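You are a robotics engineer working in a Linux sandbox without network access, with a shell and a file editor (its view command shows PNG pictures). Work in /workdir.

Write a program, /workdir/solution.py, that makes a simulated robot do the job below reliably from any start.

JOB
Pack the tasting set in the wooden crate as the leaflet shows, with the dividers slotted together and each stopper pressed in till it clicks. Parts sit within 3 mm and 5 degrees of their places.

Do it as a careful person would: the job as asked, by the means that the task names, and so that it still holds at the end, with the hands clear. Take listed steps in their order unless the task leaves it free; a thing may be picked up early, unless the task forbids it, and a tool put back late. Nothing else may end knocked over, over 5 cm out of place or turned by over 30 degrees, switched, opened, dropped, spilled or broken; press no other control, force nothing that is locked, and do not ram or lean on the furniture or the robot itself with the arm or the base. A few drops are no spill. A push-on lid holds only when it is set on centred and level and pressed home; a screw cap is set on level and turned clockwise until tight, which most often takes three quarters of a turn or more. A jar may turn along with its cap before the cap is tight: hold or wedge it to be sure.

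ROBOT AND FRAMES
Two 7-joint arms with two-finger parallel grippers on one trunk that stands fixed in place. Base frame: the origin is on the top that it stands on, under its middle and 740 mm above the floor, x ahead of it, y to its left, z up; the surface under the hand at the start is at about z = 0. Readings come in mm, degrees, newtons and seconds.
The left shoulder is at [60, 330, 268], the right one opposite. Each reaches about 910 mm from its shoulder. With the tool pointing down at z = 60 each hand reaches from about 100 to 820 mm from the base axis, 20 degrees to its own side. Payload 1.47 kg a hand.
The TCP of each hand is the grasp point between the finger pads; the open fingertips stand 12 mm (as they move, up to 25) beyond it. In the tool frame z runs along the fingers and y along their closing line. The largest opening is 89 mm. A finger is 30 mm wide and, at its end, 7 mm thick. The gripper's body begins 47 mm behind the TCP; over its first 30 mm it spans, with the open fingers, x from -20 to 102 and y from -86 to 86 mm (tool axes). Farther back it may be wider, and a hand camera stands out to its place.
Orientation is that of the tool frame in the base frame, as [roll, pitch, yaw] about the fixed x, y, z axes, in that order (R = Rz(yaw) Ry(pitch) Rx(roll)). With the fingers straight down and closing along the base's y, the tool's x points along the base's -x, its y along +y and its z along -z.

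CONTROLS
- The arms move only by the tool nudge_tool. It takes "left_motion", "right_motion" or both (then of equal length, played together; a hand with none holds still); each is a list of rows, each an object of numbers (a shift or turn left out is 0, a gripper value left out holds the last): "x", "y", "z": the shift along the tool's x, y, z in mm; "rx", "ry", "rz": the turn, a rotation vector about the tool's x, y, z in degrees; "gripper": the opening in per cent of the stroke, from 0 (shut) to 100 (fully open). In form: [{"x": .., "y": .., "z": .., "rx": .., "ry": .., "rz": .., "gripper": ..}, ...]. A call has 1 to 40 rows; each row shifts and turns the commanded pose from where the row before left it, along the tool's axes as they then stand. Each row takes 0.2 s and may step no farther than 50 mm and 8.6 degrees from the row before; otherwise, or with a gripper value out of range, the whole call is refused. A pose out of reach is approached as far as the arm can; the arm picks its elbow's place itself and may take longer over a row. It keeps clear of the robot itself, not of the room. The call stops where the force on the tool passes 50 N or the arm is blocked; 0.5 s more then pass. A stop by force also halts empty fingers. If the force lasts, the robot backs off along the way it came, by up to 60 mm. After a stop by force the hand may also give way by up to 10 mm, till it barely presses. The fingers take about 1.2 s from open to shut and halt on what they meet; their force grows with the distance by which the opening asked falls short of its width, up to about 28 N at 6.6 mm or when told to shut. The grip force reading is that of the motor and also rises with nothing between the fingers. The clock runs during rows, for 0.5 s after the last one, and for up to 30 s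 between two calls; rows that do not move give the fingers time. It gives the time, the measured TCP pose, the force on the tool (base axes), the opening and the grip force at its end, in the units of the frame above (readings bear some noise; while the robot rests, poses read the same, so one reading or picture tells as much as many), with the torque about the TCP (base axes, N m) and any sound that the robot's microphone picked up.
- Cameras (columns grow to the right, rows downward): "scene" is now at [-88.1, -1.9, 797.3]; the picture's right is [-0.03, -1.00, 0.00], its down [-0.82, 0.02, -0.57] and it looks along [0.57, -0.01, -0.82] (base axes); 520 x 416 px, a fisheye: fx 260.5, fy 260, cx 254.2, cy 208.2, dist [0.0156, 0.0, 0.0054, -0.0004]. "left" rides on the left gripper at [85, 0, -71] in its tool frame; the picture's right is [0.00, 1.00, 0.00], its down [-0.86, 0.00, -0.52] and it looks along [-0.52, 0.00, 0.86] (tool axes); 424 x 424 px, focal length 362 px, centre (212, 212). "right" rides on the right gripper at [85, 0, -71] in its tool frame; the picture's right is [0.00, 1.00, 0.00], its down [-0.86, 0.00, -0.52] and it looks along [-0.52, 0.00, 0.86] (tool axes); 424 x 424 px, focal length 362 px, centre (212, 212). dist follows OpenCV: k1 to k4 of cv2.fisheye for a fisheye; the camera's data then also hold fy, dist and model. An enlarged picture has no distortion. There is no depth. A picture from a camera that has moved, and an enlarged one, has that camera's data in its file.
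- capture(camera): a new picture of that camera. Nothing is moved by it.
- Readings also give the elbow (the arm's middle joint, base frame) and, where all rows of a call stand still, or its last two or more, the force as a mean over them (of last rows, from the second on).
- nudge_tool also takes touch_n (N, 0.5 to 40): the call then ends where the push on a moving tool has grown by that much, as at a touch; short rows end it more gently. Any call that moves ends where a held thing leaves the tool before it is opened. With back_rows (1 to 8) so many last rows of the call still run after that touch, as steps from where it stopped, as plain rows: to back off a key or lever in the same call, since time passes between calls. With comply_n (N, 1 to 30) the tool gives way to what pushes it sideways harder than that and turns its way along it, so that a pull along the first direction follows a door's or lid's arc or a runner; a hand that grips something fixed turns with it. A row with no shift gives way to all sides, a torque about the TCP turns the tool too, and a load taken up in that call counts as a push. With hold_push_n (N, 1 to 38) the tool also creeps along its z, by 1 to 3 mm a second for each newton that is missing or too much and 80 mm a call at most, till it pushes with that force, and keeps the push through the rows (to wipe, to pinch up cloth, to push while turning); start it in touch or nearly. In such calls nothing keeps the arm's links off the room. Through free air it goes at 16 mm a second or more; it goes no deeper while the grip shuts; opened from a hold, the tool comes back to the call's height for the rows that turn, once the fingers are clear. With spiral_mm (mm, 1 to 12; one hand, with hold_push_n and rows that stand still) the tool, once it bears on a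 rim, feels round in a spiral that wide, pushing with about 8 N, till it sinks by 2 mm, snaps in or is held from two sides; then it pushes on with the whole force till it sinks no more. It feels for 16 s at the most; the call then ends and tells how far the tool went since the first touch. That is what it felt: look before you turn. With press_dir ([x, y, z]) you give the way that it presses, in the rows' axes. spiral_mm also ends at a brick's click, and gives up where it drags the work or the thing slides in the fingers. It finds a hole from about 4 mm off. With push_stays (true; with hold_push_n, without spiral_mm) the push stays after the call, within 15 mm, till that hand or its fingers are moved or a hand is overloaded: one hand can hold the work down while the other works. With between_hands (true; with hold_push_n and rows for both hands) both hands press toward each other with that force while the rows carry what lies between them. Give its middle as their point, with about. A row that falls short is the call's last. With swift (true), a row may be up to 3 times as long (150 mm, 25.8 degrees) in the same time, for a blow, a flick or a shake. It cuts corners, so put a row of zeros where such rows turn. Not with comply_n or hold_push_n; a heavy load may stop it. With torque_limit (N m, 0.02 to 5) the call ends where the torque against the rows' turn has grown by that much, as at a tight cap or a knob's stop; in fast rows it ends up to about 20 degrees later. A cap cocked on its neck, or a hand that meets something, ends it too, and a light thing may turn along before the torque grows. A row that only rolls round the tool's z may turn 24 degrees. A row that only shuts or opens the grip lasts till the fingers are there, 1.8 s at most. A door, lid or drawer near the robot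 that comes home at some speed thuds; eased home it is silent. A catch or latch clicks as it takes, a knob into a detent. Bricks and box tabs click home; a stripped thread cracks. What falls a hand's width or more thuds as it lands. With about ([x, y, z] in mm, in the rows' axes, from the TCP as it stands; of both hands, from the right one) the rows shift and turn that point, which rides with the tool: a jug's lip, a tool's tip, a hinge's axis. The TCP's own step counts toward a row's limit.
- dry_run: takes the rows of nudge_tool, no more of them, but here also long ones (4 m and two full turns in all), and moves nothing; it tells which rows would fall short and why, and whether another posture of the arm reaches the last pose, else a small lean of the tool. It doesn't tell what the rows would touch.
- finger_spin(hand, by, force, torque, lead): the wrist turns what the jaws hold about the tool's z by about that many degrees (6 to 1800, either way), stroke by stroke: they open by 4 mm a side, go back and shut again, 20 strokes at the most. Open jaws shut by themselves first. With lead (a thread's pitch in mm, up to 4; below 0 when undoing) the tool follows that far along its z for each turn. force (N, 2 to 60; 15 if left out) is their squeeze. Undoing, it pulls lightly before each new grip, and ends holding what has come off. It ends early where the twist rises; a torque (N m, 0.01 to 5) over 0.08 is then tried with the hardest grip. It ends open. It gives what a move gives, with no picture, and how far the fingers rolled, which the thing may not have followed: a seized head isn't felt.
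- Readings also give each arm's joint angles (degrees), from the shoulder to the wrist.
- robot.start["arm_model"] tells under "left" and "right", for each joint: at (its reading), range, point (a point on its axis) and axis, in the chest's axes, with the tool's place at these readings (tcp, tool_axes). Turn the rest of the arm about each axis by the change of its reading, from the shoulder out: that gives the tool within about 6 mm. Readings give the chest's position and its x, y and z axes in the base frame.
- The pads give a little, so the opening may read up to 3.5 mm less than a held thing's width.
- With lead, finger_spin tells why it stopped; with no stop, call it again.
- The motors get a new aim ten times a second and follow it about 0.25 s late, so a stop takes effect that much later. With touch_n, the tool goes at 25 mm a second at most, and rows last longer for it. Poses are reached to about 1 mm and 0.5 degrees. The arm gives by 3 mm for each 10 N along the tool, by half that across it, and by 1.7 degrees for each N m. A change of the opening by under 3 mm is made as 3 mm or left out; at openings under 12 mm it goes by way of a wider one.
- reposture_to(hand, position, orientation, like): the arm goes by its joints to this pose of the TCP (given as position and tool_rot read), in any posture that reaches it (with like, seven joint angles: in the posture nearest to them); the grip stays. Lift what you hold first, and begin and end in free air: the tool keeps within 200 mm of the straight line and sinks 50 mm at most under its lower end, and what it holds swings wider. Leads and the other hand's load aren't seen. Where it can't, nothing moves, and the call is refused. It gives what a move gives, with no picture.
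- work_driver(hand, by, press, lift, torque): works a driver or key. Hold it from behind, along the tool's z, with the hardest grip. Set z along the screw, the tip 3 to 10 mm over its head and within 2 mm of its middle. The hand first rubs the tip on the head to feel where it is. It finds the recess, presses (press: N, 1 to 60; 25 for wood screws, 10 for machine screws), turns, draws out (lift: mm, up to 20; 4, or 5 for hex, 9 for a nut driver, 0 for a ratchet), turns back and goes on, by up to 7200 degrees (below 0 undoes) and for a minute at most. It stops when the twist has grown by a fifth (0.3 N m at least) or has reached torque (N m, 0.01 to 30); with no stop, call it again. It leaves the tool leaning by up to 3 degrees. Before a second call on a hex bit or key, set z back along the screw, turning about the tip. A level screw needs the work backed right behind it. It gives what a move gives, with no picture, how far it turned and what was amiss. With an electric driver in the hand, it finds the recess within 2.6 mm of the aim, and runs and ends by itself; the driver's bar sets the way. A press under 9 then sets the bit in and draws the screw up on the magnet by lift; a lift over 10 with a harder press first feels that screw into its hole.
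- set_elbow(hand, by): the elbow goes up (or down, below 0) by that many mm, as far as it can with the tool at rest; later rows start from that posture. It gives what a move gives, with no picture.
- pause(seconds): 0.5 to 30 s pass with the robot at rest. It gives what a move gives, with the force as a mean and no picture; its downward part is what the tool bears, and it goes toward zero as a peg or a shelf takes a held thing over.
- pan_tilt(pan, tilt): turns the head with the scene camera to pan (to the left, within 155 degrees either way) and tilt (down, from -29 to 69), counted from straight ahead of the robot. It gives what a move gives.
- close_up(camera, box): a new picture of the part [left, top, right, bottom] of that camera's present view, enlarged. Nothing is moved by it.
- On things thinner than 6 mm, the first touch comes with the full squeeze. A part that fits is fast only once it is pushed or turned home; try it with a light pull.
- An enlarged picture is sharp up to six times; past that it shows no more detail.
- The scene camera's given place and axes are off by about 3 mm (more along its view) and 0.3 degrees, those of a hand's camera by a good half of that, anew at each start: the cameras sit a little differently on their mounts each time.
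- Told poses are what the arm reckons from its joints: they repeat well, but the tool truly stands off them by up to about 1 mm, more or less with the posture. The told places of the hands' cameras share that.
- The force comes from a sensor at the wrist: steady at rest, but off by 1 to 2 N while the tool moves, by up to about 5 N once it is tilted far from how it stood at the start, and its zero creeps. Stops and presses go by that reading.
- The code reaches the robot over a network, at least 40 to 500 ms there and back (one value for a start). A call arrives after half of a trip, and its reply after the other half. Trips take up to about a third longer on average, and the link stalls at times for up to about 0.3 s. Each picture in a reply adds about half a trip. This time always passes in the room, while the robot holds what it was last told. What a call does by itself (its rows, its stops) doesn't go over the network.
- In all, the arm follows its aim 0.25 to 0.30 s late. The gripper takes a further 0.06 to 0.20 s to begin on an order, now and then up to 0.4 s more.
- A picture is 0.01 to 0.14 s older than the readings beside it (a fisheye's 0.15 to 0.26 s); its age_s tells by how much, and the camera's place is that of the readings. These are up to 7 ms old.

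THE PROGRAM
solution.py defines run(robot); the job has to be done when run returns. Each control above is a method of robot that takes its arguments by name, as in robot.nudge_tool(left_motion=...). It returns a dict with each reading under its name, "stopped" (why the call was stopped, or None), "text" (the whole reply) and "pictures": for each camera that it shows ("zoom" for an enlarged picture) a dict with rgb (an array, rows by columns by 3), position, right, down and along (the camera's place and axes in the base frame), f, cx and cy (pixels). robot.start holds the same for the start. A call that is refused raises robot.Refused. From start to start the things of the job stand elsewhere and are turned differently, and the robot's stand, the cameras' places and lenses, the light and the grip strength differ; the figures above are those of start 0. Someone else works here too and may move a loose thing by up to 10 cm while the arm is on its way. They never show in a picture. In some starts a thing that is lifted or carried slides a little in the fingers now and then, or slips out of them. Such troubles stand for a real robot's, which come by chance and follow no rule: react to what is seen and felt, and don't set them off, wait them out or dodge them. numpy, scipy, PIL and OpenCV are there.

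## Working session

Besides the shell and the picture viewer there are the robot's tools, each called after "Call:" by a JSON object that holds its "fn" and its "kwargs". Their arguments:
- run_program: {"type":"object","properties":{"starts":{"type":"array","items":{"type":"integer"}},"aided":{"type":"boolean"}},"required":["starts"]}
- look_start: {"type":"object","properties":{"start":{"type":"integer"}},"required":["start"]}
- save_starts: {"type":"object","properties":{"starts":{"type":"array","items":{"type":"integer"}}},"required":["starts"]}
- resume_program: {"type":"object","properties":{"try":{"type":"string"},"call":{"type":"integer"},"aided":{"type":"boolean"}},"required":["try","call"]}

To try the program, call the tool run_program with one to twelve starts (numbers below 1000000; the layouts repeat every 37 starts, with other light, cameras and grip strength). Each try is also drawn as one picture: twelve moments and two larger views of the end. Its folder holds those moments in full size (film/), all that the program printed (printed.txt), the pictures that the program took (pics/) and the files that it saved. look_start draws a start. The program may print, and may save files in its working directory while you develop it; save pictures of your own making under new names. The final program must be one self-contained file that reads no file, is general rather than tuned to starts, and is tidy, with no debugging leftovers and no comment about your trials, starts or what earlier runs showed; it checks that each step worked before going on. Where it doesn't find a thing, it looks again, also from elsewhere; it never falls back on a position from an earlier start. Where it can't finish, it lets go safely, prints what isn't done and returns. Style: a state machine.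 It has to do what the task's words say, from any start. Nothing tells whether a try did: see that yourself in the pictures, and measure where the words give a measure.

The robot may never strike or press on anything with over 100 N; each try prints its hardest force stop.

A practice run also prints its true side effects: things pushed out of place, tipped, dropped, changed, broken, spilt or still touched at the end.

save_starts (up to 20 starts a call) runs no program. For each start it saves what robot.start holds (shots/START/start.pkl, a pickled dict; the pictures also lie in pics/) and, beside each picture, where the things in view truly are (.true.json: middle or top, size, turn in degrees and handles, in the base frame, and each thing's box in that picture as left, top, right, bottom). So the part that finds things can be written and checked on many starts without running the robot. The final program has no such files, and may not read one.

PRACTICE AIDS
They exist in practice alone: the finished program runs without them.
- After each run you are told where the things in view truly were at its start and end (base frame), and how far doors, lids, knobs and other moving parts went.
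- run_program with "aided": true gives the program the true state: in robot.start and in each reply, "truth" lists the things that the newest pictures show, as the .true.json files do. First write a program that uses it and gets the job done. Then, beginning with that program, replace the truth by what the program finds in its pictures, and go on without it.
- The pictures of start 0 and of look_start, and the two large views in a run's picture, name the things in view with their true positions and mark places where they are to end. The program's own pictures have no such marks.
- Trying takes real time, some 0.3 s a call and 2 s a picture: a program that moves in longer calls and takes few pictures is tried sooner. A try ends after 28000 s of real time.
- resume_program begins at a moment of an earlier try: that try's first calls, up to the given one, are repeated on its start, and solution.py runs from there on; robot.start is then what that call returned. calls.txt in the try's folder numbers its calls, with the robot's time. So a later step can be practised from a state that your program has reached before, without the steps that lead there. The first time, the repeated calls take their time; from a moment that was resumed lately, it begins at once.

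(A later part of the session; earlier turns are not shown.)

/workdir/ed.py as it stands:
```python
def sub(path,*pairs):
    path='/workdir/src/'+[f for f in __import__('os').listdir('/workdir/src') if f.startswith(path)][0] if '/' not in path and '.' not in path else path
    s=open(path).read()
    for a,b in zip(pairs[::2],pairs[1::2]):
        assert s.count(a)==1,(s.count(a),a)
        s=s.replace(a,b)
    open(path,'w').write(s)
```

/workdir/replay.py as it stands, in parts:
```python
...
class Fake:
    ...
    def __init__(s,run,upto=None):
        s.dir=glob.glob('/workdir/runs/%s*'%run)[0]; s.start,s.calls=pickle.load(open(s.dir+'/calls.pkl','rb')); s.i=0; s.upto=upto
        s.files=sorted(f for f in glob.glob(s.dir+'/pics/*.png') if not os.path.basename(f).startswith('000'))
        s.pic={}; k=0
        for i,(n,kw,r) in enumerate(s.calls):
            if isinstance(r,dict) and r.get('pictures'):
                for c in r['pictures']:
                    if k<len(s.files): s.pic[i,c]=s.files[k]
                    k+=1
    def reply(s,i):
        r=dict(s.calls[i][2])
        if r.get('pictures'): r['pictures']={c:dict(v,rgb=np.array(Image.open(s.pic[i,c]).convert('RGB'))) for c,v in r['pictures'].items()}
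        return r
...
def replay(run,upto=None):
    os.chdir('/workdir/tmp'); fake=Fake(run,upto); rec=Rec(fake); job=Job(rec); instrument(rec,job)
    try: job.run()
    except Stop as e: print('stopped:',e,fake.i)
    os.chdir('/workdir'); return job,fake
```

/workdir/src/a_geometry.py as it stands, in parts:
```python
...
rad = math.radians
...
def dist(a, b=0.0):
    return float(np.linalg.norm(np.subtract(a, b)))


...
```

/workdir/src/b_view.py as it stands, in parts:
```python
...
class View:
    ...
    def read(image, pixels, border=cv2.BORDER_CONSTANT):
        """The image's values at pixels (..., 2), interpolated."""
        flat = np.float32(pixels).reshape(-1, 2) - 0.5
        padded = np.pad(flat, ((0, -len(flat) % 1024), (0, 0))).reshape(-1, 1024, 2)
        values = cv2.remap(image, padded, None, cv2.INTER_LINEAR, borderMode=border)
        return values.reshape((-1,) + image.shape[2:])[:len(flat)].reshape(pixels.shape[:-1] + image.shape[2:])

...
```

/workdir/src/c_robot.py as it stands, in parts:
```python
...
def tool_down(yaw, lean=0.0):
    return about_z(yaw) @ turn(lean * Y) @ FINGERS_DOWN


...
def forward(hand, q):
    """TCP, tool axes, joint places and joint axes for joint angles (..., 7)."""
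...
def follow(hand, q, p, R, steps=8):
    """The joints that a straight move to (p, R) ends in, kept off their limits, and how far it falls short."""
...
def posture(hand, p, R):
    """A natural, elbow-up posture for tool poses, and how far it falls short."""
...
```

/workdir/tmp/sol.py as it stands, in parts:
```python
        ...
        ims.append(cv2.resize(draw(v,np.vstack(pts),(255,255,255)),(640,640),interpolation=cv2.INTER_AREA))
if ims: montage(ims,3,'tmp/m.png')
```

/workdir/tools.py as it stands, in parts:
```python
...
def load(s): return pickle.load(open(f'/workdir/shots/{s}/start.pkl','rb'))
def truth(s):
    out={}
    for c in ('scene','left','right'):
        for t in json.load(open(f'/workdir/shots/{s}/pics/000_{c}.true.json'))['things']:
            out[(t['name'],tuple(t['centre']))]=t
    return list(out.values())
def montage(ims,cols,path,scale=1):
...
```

```bash
cd /workdir; sed -n 335,353p runs/018_start0/log.txt | grep -v "fit track" | cut -c1-200; grep "crate survey\|crate find" runs/018_start0/log.txt | cut -c1-80 | head -20; cat > tmp/t.py <<'E'
exec(open('replay.py').read())
f=Fake('018'); ims=[]
for i in list(range(222,229))+list(range(303,310)):
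    n,k,r=f.calls[i]
    if isinstance(r,dict) and r.get('pictures'):
        for c,p in f.reply(i)['pictures'].items(): print(i,n,c,p['rgb'].shape); ims.append(p['rgb'])
montage(ims,2,'tmp/m.png',1.5)
E
python3 tmp/t.py
```

```text
992/1532   drift right [-16.  -0.  14.  -1.  12.   3. -12.] [ 64. -54.  -2. 164.   7.  68. 100.]
1025/1576   drift right [-36.  -4.  34.  -1.  17.   5. -15.] [ 66. -25.  -2. 150.   9.  57.  79.]
1074/1638   identify 31 views; unseen [] 
      green glass [ 76.9 -59.5  30. ] ax [0.0, 0.0, 1.0] q0.43 err [-0.1 -0.5  0. ] tilt 0 
      orange glass [  22.6 -165.4   30. ] ax [0.0, 0.0, 1.0] q0.43 err [-371.4 -123.4   -9. ] tilt 0 
      orange glass [392.8 -42.   39. ] ax [0.0, 0.0, 1.0] q0.37 err [-1.2 -0.   0. ] tilt 0 
      stopper [97.6  1.6 12. ] ax [0.0, 0.0, 1.0] q0.48  
      stopper [136.8  56.6  12. ] ax [0.0, 0.0, 1.0] q0.48  
      stopper [194.8  33.7  21. ] ax [0.0, 0.0, 1.0] q0.32 
1074/1638 STATE find_rack cpu 95
1083/1667   REPOSTURE right
1101/1703   rack ['short divider [234.7 388.5   9. ] yaw -90.4', 'short divider [274.4 388.4   9. ] yaw -90.0']
1101/1703 STATE choose cpu 96
1101/1703   plan short divider [234.7 388.5   9. ] yaw -90.4 None
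1101/1703   plan short divider [274.4 388.4   9. ] yaw -90.0 None
1101/1703 TROUBLE choose nothing of this step can be reached
1101/1703 STATE recover cpu 96
1102/1705 STATE survey cpu 96
1109/1716   REPOSTURE left
20/36   crate find_crate [320.3 134.5] -89.9 q0.63 [array([315., 130.])]
63/95   crate survey [314.6 129.9] -90.1 q0.59 [array([315., 130.])]
343/488   crate find_crate [313.3 133.4] -90.4 q0.70 [array([314., 134.])]
387/548   crate survey [313.6 133.7] -90.4 q0.62 [array([314., 134.])]
424/613   crate find_crate [313.6 133.5] -90.4 q0.70 [array([314., 134.])]
465/672   crate survey [313.6 134.1] -90.4 q0.61 [array([314., 134.])]
502/736   crate find_crate [313.6 133.9] -90.4 q0.70 [array([314., 134.])]
547/797   crate survey [313.5 134. ] -90.4 q0.62 [array([314., 134.])]
580/859   crate find_crate [313.5 133.8] -90.4 q0.70 [array([314., 134.])]
622/918   crate survey [313.4 134.2] -90.4 q0.62 [array([314., 134.])]
657/982   crate find_crate [313.7 134. ] -90.4 q0.70 [array([314., 134.])]
697/1038   crate survey [313.8 133.9] -90.4 q0.61 [array([314., 134.])]
735/1104   crate find_crate [313.8 133.8] -90.4 q0.70 [array([314., 134.])]
780/1166   crate survey [313.8 134.1] -90.4 q0.62 [array([314., 134.])]
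872/1332   crate find_crate [313.8 134.1] -91.2 q0.49 [array([314., 134.])]
915/1392   crate survey [313.8 134. ] -90.5 q0.62 [array([314., 134.])]
1114/1718   crate find_crate [398.1  67.9] -92.2 q0.31 [array([314., 134.])]
1119/1722   crate find_crate [244.4  20.4] -1.6 q0.21 [array([314., 134.])]
1124/1727   crate find_crate [449.3  68.9] -94.0 q0.29 [array([314., 134.])]
1130/1733   crate find_crate [398.1  67.9] -92.1 q0.31 [array([314., 134.])]
226 capture left (424, 424, 3)
227 close_up zoom (424, 424, 3)
307 capture left (416, 520, 3)
308 close_up zoom (520, 520, 3)
```

View /workdir/tmp/m.png

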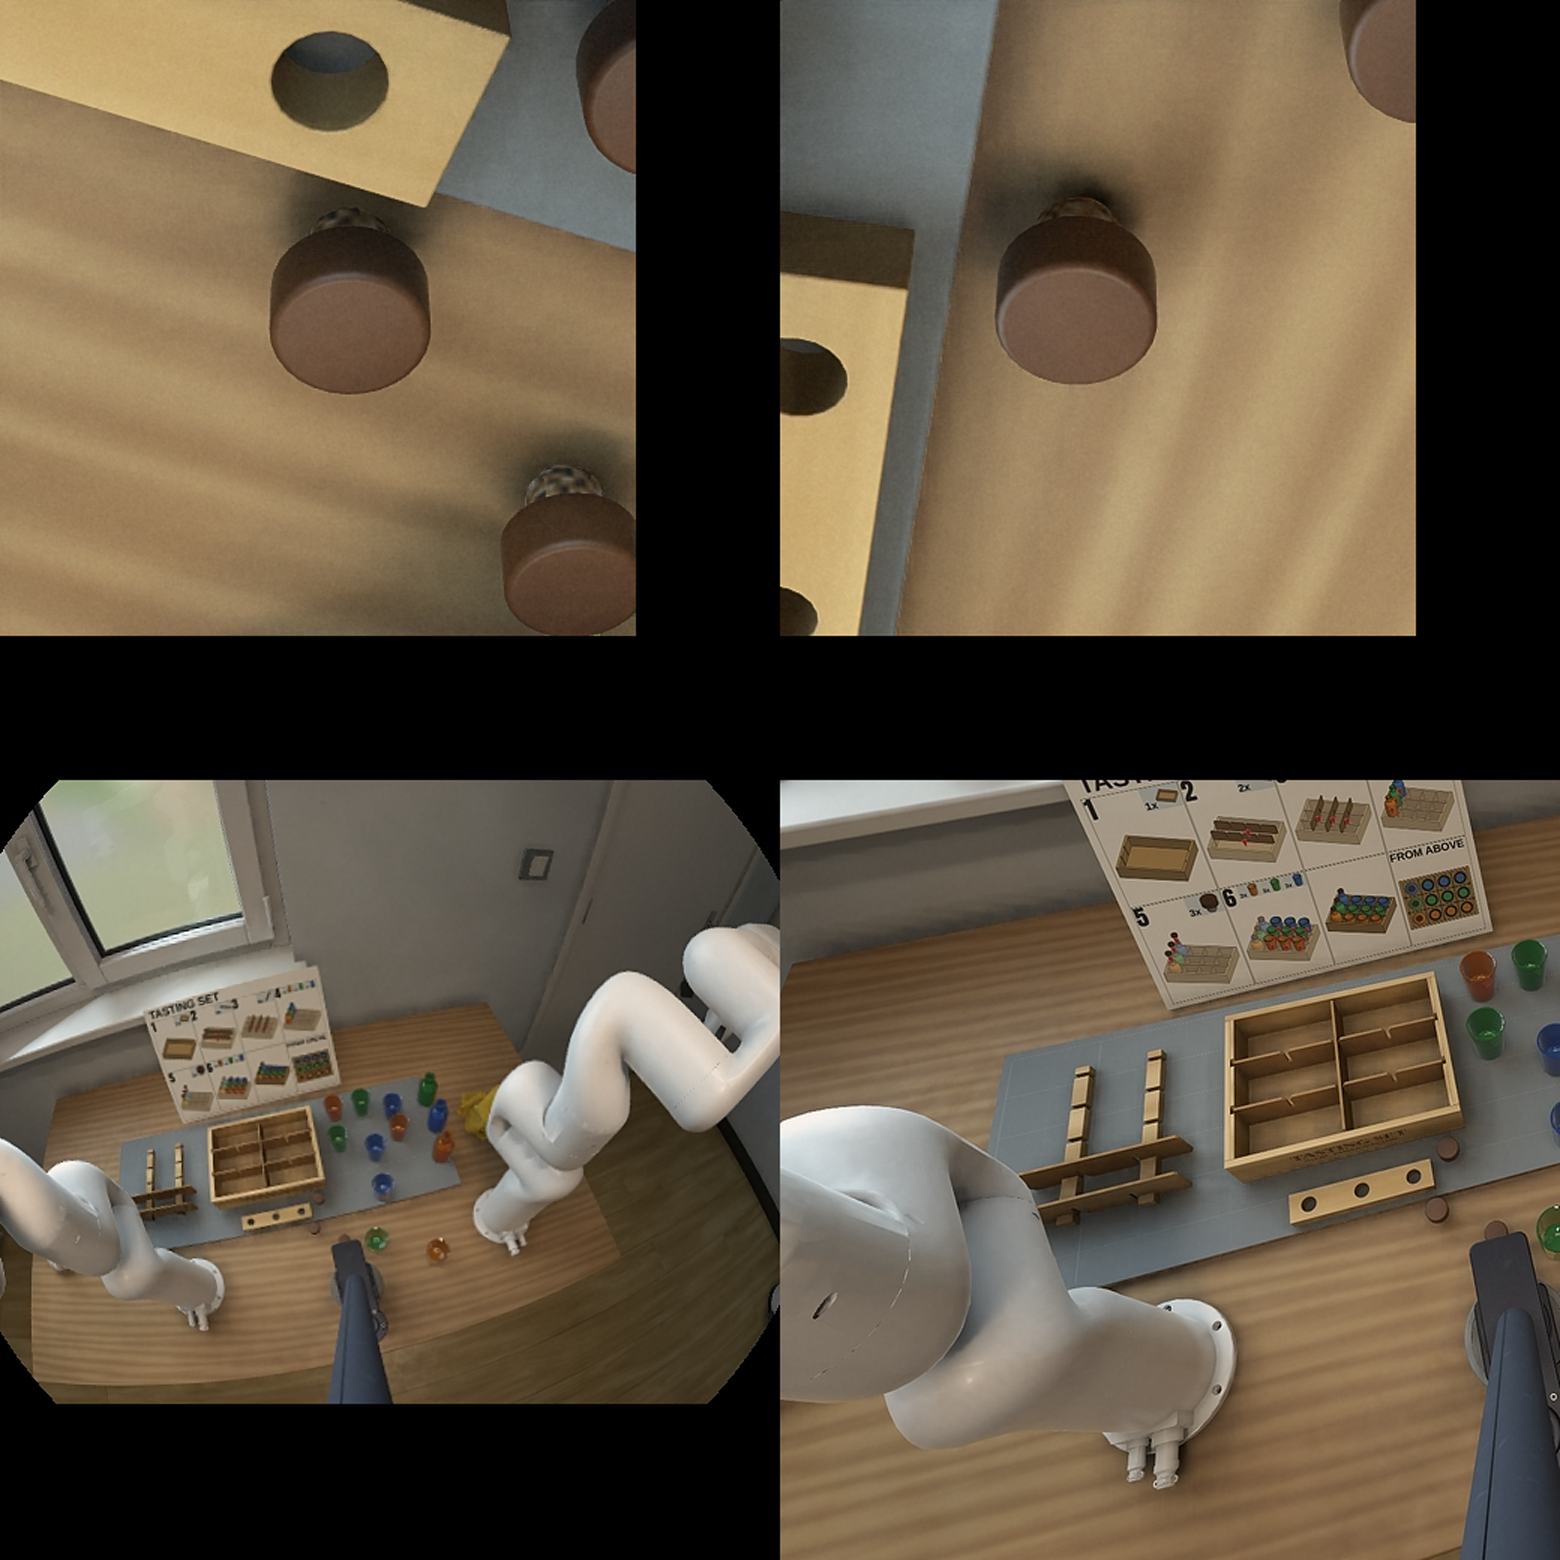

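```bash
cd /workdir; ls runs/018_start0/pics | wc -l; ls runs/018_start0/pics | grep png | sed -n '1,12p;58,66p' | tr '\n' ' '; ls runs/018_start0/pics | tail -3; sed -n 15,24p runs/018_start0/calls.txt | cut -c1-150; du -sh runs/018_start0; df -h /workdir | tail -1
```

```text
534
000_left.png 000_right.png 000_scene.png 023_scene.png 024_zoom.png 025_zoom.png 035_right.png 042_right.png 050_right.png 058_right.png 066_right.png 076_right.png 1204_zoom.png 1205_zoom.png 1208_scene.png 1209_zoom.png 1210_zoom.png 1213_scene.png 1214_zoom.png 1215_zoom.png 1219_scene.png 994_right.png
999_right.json
999_right.png
15 33.8 s reposture_to
16 34.9 s pan_tilt
17 35.9 s pause
18 36.0 s capture
19 36.1 s close_up
20 36.2 s close_up
21 37.9 s dry_run
22 46.3 s nudge_tool
23 47.6 s set_elbow
24 48.6 s nudge_tool
88M	runs/018_start0
/dev/vda        252G  2.0G   80G   3% /
```

```bash
cd /workdir; python3 - <<'E'
from ed import sub
sub('/workdir/replay.py',"s.files=sorted(f for f in glob.glob(s.dir+'/pics/*.png') if not os.path.basename(f).startswith('000'))","s.files=sorted((f for f in glob.glob(s.dir+'/pics/*.png') if not os.path.basename(f).startswith('000')),key=lambda f:int(os.path.basename(f).split('_')[0]))")
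E
python3 tmp/t.py
```

```text
226 capture left (424, 424, 3)
227 close_up zoom (520, 520, 3)
307 capture left (424, 424, 3)
308 close_up zoom (520, 520, 3)
```

View /workdir/tmp/m.png

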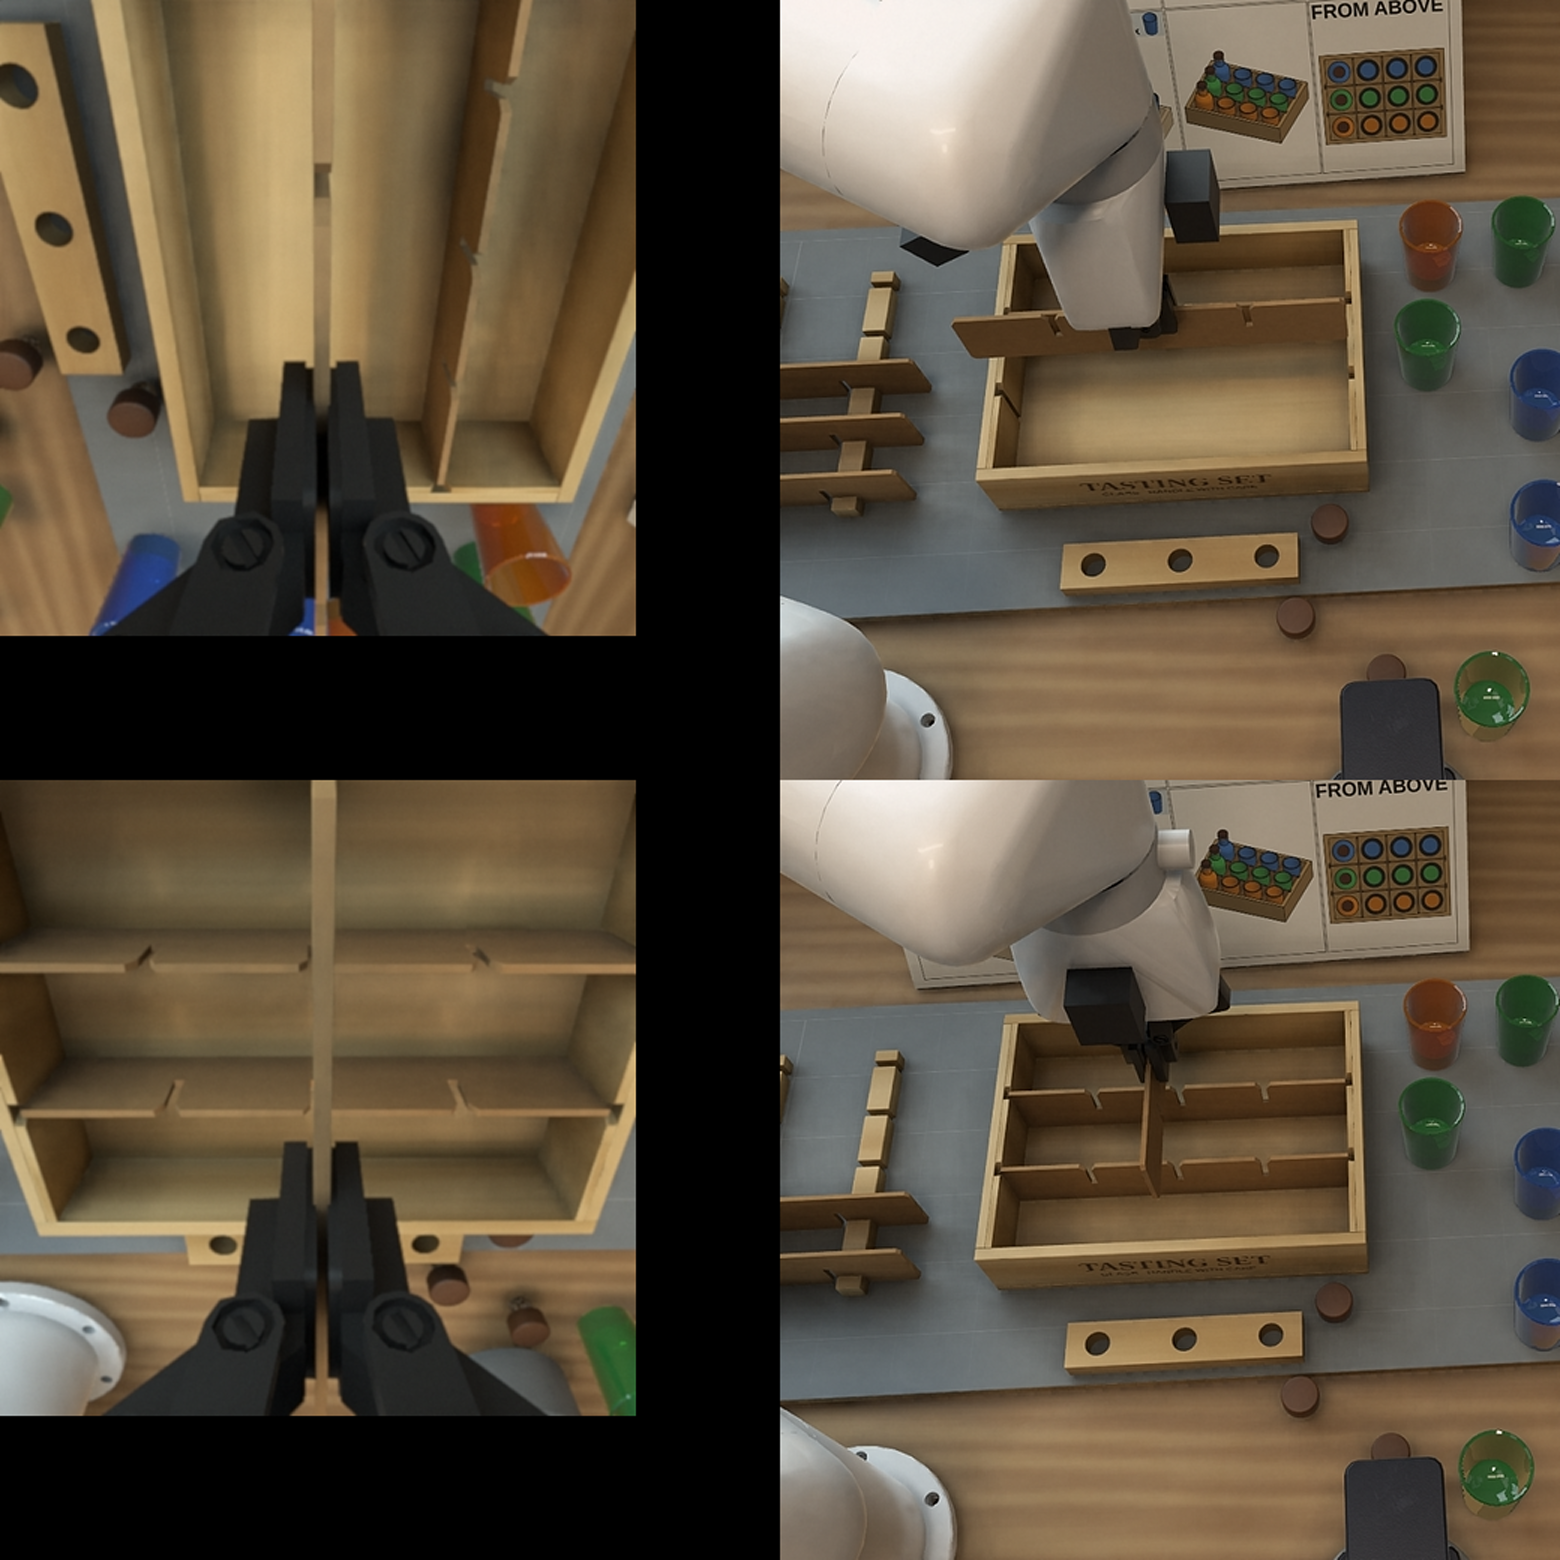

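```bash
cd /workdir; cat > tmp/t.py <<'E'
exec(open('replay.py').read())
f=Fake('018'); ims=[]
for i in range(159,262):
    n,k,r=f.calls[i]
    if n=='capture': p=f.reply(i)['pictures']['left']; print(i,end=' '); ims.append(p['rgb'][:,182:242])
montage(ims,len(ims),'tmp/m.png',2)
E
python3 tmp/t.py
```

```text
161 169 205 217 226 244 258 
```

View /workdir/tmp/m.png

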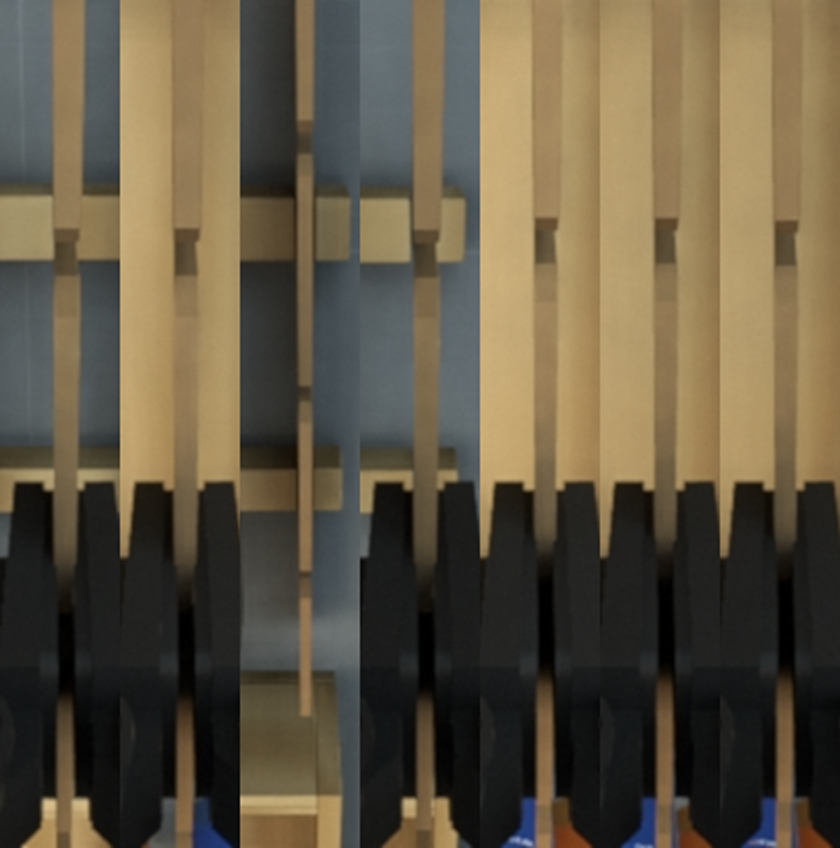

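```bash
cd /workdir; cat > tmp/t.py <<'E'
exec(open('dev.py').read())
R=[]
for s in range(37):
    T=truth(s); d=[t for t in T if 'divider' in t['name']]; c=[t for t in T if 'crate' in t['name']][0]
    t=min(d,key=lambda t:t['centre'][0]); p=np.array([*t['centre'][:2],58.]); q,sh=posture('left',p,tool_down(rad(90)))
    R.append((round(dist(p[:2],(60,330))),s,p[:2].tolist(),c['centre'][:2],np.degrees(q).round().tolist(),round(float(sh),1)))
for r in sorted(R)[:5]+sorted(R)[-2:]: print(r)
E
python3 tmp/t.py
```

```text
(175, 10, [235.0, 340.0], [315.0, 80.0], [-3.0, -56.0, 0.0, 179.0, 0.0, 49.0, -93.0], 90.3)
(175, 13, [235.0, 340.0], [315.0, 80.0], [-3.0, -56.0, 0.0, 179.0, 0.0, 49.0, -93.0], 90.3)
(175, 24, [235.0, 340.0], [315.0, 80.0], [-3.0, -56.0, 0.0, 179.0, 0.0, 49.0, -93.0], 90.3)
(175, 31, [235.0, 340.0], [315.0, 80.0], [-3.0, -56.0, 0.0, 179.0, 0.0, 49.0, -93.0], 90.3)
(180, 2, [235.0, 290.0], [315.0, 30.0], [13.0, -53.0, 0.0, 179.0, 0.0, 47.0, -77.0], 80.6)
(242, 4, [285.0, 240.0], [365.0, -20.0], [22.0, -26.0, 0.0, 174.0, 0.0, 32.0, -68.0], 0.1)
(265, 22, [285.0, 190.0], [365.0, -70.0], [32.0, -20.0, -0.0, 170.0, -0.0, 30.0, -58.0], 0.0)
```

```bash
cd /workdir; ls runs/011_start0 | head -50 | tr '\n' ' '; grep -v "^$" runs/011_start0/printed.txt | head -60 | cut -c1-170; ls runs/011_start0/*.py
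```

```text
S.pkl blueshot_held.pkl blueshot_over.pkl blueshot_pre.pkl calls.txt d0_sc.pkl d1_sc.pkl d2_sc.pkl d3_sc.pkl d4_sc.pkl div_done.pkl done.pkl film film.png greenbottle_held.pkl greenbottle_over.pkl greenbottle_pre.pkl orangebottle_held.pkl orangebottle_over.pkl orangebottle_pre.pkl orangeshot_held.pkl orangeshot_over.pkl orangeshot_pre.pkl pics printed.txt solution.py stopper.pkl go [ 200. -580.  350.] r [200.8, -580.2, 350.2] F [0.0, 0.0, 0.2] gap 88.8 0.0 | 4.4 []
go [395. 398. 130.] l [394.4, 398.6, 130.6] F [-0.3, -0.1, 0.3] gap 21.6 0.1 | 9.1 []
go [395. 398.  58.] l [394.9, 398.3, 58.5] F [-0.2, 0.2, 0.3] gap 21.6 0.2 | 10.9 []
grip 0 l [394.8, 398.3, 58.4] F [-0.2, 0.1, 0.2] gap 2.7 24.9 | 12.9 []
go [395. 398. 130.] l [394.5, 398.5, 131.4] F [-0.1, 0.2, 0.3] gap 2.7 25.0 | 14.7 []
go [343.5 130.  125. ] l [343.0, 129.8, 125.0] F [-0.3, 0.1, 0.2] gap 2.7 24.9 | 17.1 []
go [343.5 130.  116. ] l [342.9, 130.7, 116.6] F [-0.4, 0.0, 0.3] gap 2.7 25.0 | 18.4 []
go [343.5 130.   60. ] l [343.3, 130.2, 64.3] F [-0.5, 0.2, 1.3] gap 2.7 25.6 | 21.6 ['stopped in row 13 (left hand): the force on the tool changed by as muc']
  sync l [343.4, 130.1, 64.3] F [-0.2, -0.1, 0.5] gap 2.7 25.2 | 22.7 []
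grip 20 l [343.4, 130.1, 64.2] F [-0.2, -0.1, 0.3] gap 18.0 0.2 | 24.3 []
go [343.5 130.  140. ] l [343.3, 130.1, 140.0] F [-0.2, -0.1, 0.3] gap 18.0 0.1 | 25.7 []
go [355. 398. 130.] l [354.6, 398.5, 130.1] F [-0.5, 0.2, 0.2] gap 21.9 0.0 | 27.9 []
go [355. 398.  58.] l [354.3, 398.8, 57.6] F [-0.1, 0.0, 0.4] gap 21.9 0.1 | 29.7 []
grip 0 l [354.3, 398.8, 57.6] F [0.0, 0.2, 0.3] gap 2.7 25.1 | 31.7 []
go [355. 398. 130.] l [354.4, 398.1, 130.0] F [-0.2, 0.0, 0.0] gap 2.7 24.9 | 33.5 []
go [286.5 130.  125. ] l [286.4, 129.7, 124.3] F [-0.3, 0.0, 0.5] gap 2.7 25.3 | 35.9 []
go [286.5 130.  116. ] l [285.7, 130.2, 115.9] F [-0.4, 0.4, 0.3] gap 2.7 24.9 | 37.1 []
go [286.5 130.   60. ] l [286.2, 129.9, 63.2] F [-0.2, 0.6, 1.3] gap 2.7 25.1 | 40.4 ['stopped in row 13 (left hand): the force on the tool changed by as muc']
  sync l [286.3, 129.9, 63.2] F [0.0, 0.2, 0.9] gap 2.7 25.6 | 41.5 []
grip 20 l [286.3, 129.9, 63.2] F [-0.1, 0.4, 0.5] gap 18.0 0.0 | 42.8 []
go [286.5 130.  140. ] l [286.7, 130.5, 140.0] F [-0.2, 0.0, 0.1] gap 18.0 0.0 | 44.2 []
go [315. 390. 130.] l [314.9, 389.9, 129.1] F [-0.2, 0.0, 0.4] gap 21.9 0.1 | 46.4 []
go [315. 390.  58.] l [314.3, 389.8, 57.6] F [-0.5, 0.2, 0.3] gap 21.9 0.1 | 48.2 []
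grip 0 l [314.2, 389.8, 57.6] F [-0.5, 0.1, 0.3] gap 2.7 25.0 | 50.0 []
go [315. 390. 130.] l [314.7, 389.5, 129.5] F [-0.3, -0.2, 0.4] gap 2.7 24.6 | 51.9 []
go [315.  73. 125.] l [314.7, 71.9, 124.7] F [-0.1, 0.2, 0.0] gap 2.7 25.2 | 55.2 []
go [315.  73. 116.] l [315.0, 72.7, 115.8] F [-0.2, -0.1, 0.2] gap 2.7 24.4 | 56.5 []
go [315.  73.  60.] l [314.6, 72.6, 68.9] F [-0.6, 0.1, 1.3] gap 2.7 25.1 | 59.6 ['stopped in row 12 (left hand): the force on the tool changed by as muc']
  sync l [314.8, 72.5, 69.0] F [-0.3, 0.1, 0.8] gap 2.7 25.4 | 60.6 []
grip 20 l [314.8, 72.5, 69.0] F [-0.2, -0.1, 0.3] gap 18.0 0.1 | 62.2 []
go [315.  73. 140.] l [314.5, 73.8, 140.0] F [-0.2, 0.0, 0.3] gap 18.0 0.1 | 63.6 []
go [275. 390. 130.] l [274.4, 390.3, 129.2] F [-0.1, 0.1, 0.0] gap 21.9 0.1 | 67.0 []
go [275. 390.  58.] l [274.3, 389.6, 57.4] F [-0.4, -0.1, 0.3] gap 21.9 0.1 | 68.8 []
grip 0 l [274.3, 389.6, 57.3] F [-0.3, -0.1, 0.2] gap 2.7 24.6 | 70.4 []
go [275. 390. 130.] l [274.4, 389.9, 129.8] F [-0.5, 0.0, 0.2] gap 2.7 24.5 | 72.2 []
go [315. 130. 125.] l [313.8, 130.1, 125.0] F [-0.1, 0.1, -0.1] gap 2.7 24.6 | 75.6 []
go [315. 130. 116.] l [314.0, 130.2, 116.0] F [-0.5, 0.0, 0.4] gap 2.7 25.3 | 76.9 []
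go [315. 130.  60.] l [314.6, 130.0, 63.3] F [0.0, 0.3, 1.0] gap 2.7 24.9 | 80.2 ['stopped in row 13 (left hand): the force on the tool changed by as muc']
  sync l [314.7, 130.0, 63.4] F [-0.1, 0.2, 0.8] gap 2.7 25.1 | 81.2 []
grip 20 l [314.7, 130.0, 63.3] F [0.1, 0.0, 0.4] gap 18.0 0.1 | 82.6 []
go [315. 130. 140.] l [315.2, 130.2, 139.8] F [-0.1, -0.1, 0.3] gap 18.0 0.2 | 84.0 []
go [235. 390. 130.] l [234.8, 390.2, 129.6] F [-0.2, -0.1, 0.2] gap 21.9 0.0 | 87.5 []
go [235. 390.  58.] l [234.4, 390.0, 58.2] F [-0.1, -0.1, 0.2] gap 21.9 0.1 | 89.2 []
grip 0 l [234.8, 389.9, 58.1] F [-0.5, -0.1, 0.4] gap 2.7 25.1 | 91.0 []
go [235. 390. 130.] l [235.2, 390.0, 130.4] F [-0.4, 0.3, 0.1] gap 2.7 24.8 | 92.8 []
go [315. 187. 125.] l [315.1, 186.9, 125.6] F [-0.4, 0.1, 0.3] gap 2.7 24.9 | 96.2 []
go [315. 187. 116.] l [314.9, 187.0, 116.8] F [-0.2, 0.2, 0.5] gap 2.7 25.2 | 97.5 []
go [315. 187.  60.] l [315.5, 187.0, 64.0] F [-0.6, -0.1, 0.9] gap 2.7 24.6 | 100.8 ['stopped in row 13 (left hand): the force on the tool changed by as muc']
  sync l [315.6, 187.0, 64.0] F [-0.6, 0.0, 0.8] gap 2.7 25.2 | 101.8 []
grip 20 l [315.6, 187.0, 64.0] F [-0.4, -0.2, 0.5] gap 18.0 0.2 | 103.4 []
go [315. 187. 140.] l [314.9, 186.7, 139.7] F [-0.5, 0.0, 0.3] gap 18.0 0.0 | 104.8 []
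go [200. 560. 330.] l [199.7, 560.2, 331.2] F [-0.5, -0.3, 0.2] gap 18.0 0.2 | 109.4 []
[('wood', [315.0, 130.0, 35.0], -90.0), ('long', [287.0, 130.0, 38.0], -90.0), ('long', [344.0, 130.0, 38.0], -90.0), ('shor', [316.0, 187.0, 38.0], 0.0), ('shor', [315.0
go [ 232. -249.  190.] r [230.9, -249.5, 188.8] F [-0.1, 0.5, -0.2] gap 57.9 0.0 | 112.5 []
go [ 232.  -249.    79.4] r [230.4, -249.4, 79.0] F [0.3, 0.6, 0.1] gap 57.9 0.1 | 119.2 []
grip 41.666666666666664 r [230.7, -249.5, 79.3] F [0.5, 0.5, 0.3] gap 44.1 27.0 | 121.0 []
go [ 232.  -249.   195.4] r [231.2, -248.9, 194.9] F [0.1, 0.2, -1.2] gap 44.1 26.8 | 123.2 []
go [258.  215.5 195.4] r [254.9, 215.7, 194.0] F [-0.1, 0.5, -1.0] gap 44.1 26.6 | 126.6 []
go [258.  215.5 138.4] r [255.0, 215.5, 137.1] F [0.2, 0.3, -0.6] gap 44.1 28.1 | 128.0 []
go [258.  215.5  83.4] r [254.6, 215.6, 85.1] F [0.8, 0.6, 0.3] gap 44.1 27.6 | 131.1 ['stopped in row 13 (right hand): the force on the tool changed by as mu']
runs/011_start0/solution.py
```

```bash
cd /workdir; cat > tmp/t.py <<'E'
exec(open('dev.py').read())
for d in (150,175,200,230,260):
    p=np.array([60+d,330,58.]); R=tool_down(rad(90))
    for seed in ([0,-25,0,125,0,80,-90],[30,-40,-30,125,-30,80,-90],[70,-60,-50,140,-60,80,-90],[-70,-60,50,140,60,80,-90],[0,-10,0,140,170,-60,90]):
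        q,s=follow('left',np.radians(seed),p,R,10); q,s=follow('left',q,p,R,10); pl=forward('left',q)[2]
        print(d,np.degrees(q).round(),'%.1f'%s,'elbow',pl[3].round(),'wrist',pl[4].round())
E
python3 tmp/t.py; python3 - <<'E'
import pickle,glob
for n in ('d3_sc','d4_sc'):
    print(pickle.load(open(f'/workdir/runs/011_start0/{n}.pkl','rb'))['state']['left_elbow'])
E
```

```text
150 [ -0. -89.  -0. 179.  -0.  75. -90.] 153.3 elbow [-232.  330.  326.] wrist [111. 330. 403.]
150 [ 15. -87. -49. 179. -50.  80. -67.] 114.6 elbow [-211.  443.  317.] wrist [137. 416. 355.]
150 [ 28. -97. -69. 179. -68.  94. -55.] 75.3 elbow [-176.  510.  252.] wrist [156. 423. 322.]
150 [ -28.  -97.   69.  179.   68.   94. -125.] 75.3 elbow [-176.  150.  252.] wrist [156. 237. 322.]
150 [ 48. -17. -38. 164. 160. -31. 119.] 0.0 elbow [ 54. 385. 561.] wrist [277. 294. 305.]
175 [ -0. -56.  -0. 179.  -0.  49. -90.] 91.9 elbow [-155.  330.  474.] wrist [175. 330. 355.]
175 [ 24. -62. -46. 179. -48.  59. -63.] 56.5 elbow [-144.  462.  439.] wrist [179. 384. 328.]
175 [ 40. -81. -69. 179. -69.  81. -49.] 20.7 elbow [-127.  553.  331.] wrist [184. 391. 310.]
175 [ -40.  -81.   69.  179.   69.   81. -131.] 20.7 elbow [-127.  107.  331.] wrist [184. 269. 310.]
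175 [ 51. -11. -44. 158. 165. -30. 111.] 0.1 elbow [ 77. 368. 563.] wrist [306. 303. 305.]
200 [  0. -41.  -0. 179.  -0.  39. -90.] 33.9 elbow [-91. 330. 525.] wrist [195. 330. 320.]
200 [ 29. -48. -45. 179. -45.  48. -62.] 4.3 elbow [-90. 454. 493.] wrist [194. 367. 306.]
200 [ 48. -72. -70. 176. -69.  73. -46.] 0.1 elbow [-85. 566. 376.] wrist [206. 383. 305.]
200 [ -48.  -72.   70.  176.   69.   73. -134.] 0.1 elbow [-85.  94. 376.] wrist [206. 277. 305.]
200 [ 31.  -3. -29. 153. 173. -30.  94.] 24.4 elbow [ 98. 337. 563.] wrist [336. 324. 305.]
230 [  0. -29.  -0. 176.  -0.  33. -90.] 0.1 elbow [-38. 330. 549.] wrist [214. 330. 305.]
230 [ 32. -36. -44. 174. -39.  40. -64.] 0.0 elbow [-40. 436. 528.] wrist [222. 363. 305.]
230 [ 56. -63. -72. 170. -68.  66. -44.] 0.0 elbow [-41. 567. 417.] wrist [237. 384. 305.]
230 [ -56.  -63.   72.  170.   68.   66. -136.] 0.0 elbow [-41.  93. 417.] wrist [237. 276. 305.]
230 [ -5.   2.   5. 147. 173. -31.  91.] 41.2 elbow [124. 331. 559.] wrist [367. 329. 305.]
260 [  0. -21.  -0. 171.  -0.  31. -90.] 0.0 elbow [  3. 330. 560.] wrist [244. 330. 305.]
260 [ 35. -27. -44. 169. -32.  35. -68.] 0.0 elbow [  2. 416. 547.] wrist [250. 359. 305.]
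260 [ 63. -55. -75. 165. -66.  60. -44.] 0.0 elbow [ -2. 559. 447.] wrist [267. 384. 305.]
260 [ -63.  -55.   75.  165.   66.   60. -136.] 0.0 elbow [ -2. 101. 447.] wrist [267. 276. 305.]
260 [-30.   8.  33. 141. 172. -33.  99.] 0.1 elbow [147. 348. 552.] wrist [395. 317. 305.]
[39.0, 372.9, 561.9]
[13.0, 403.0, 552.9]
```

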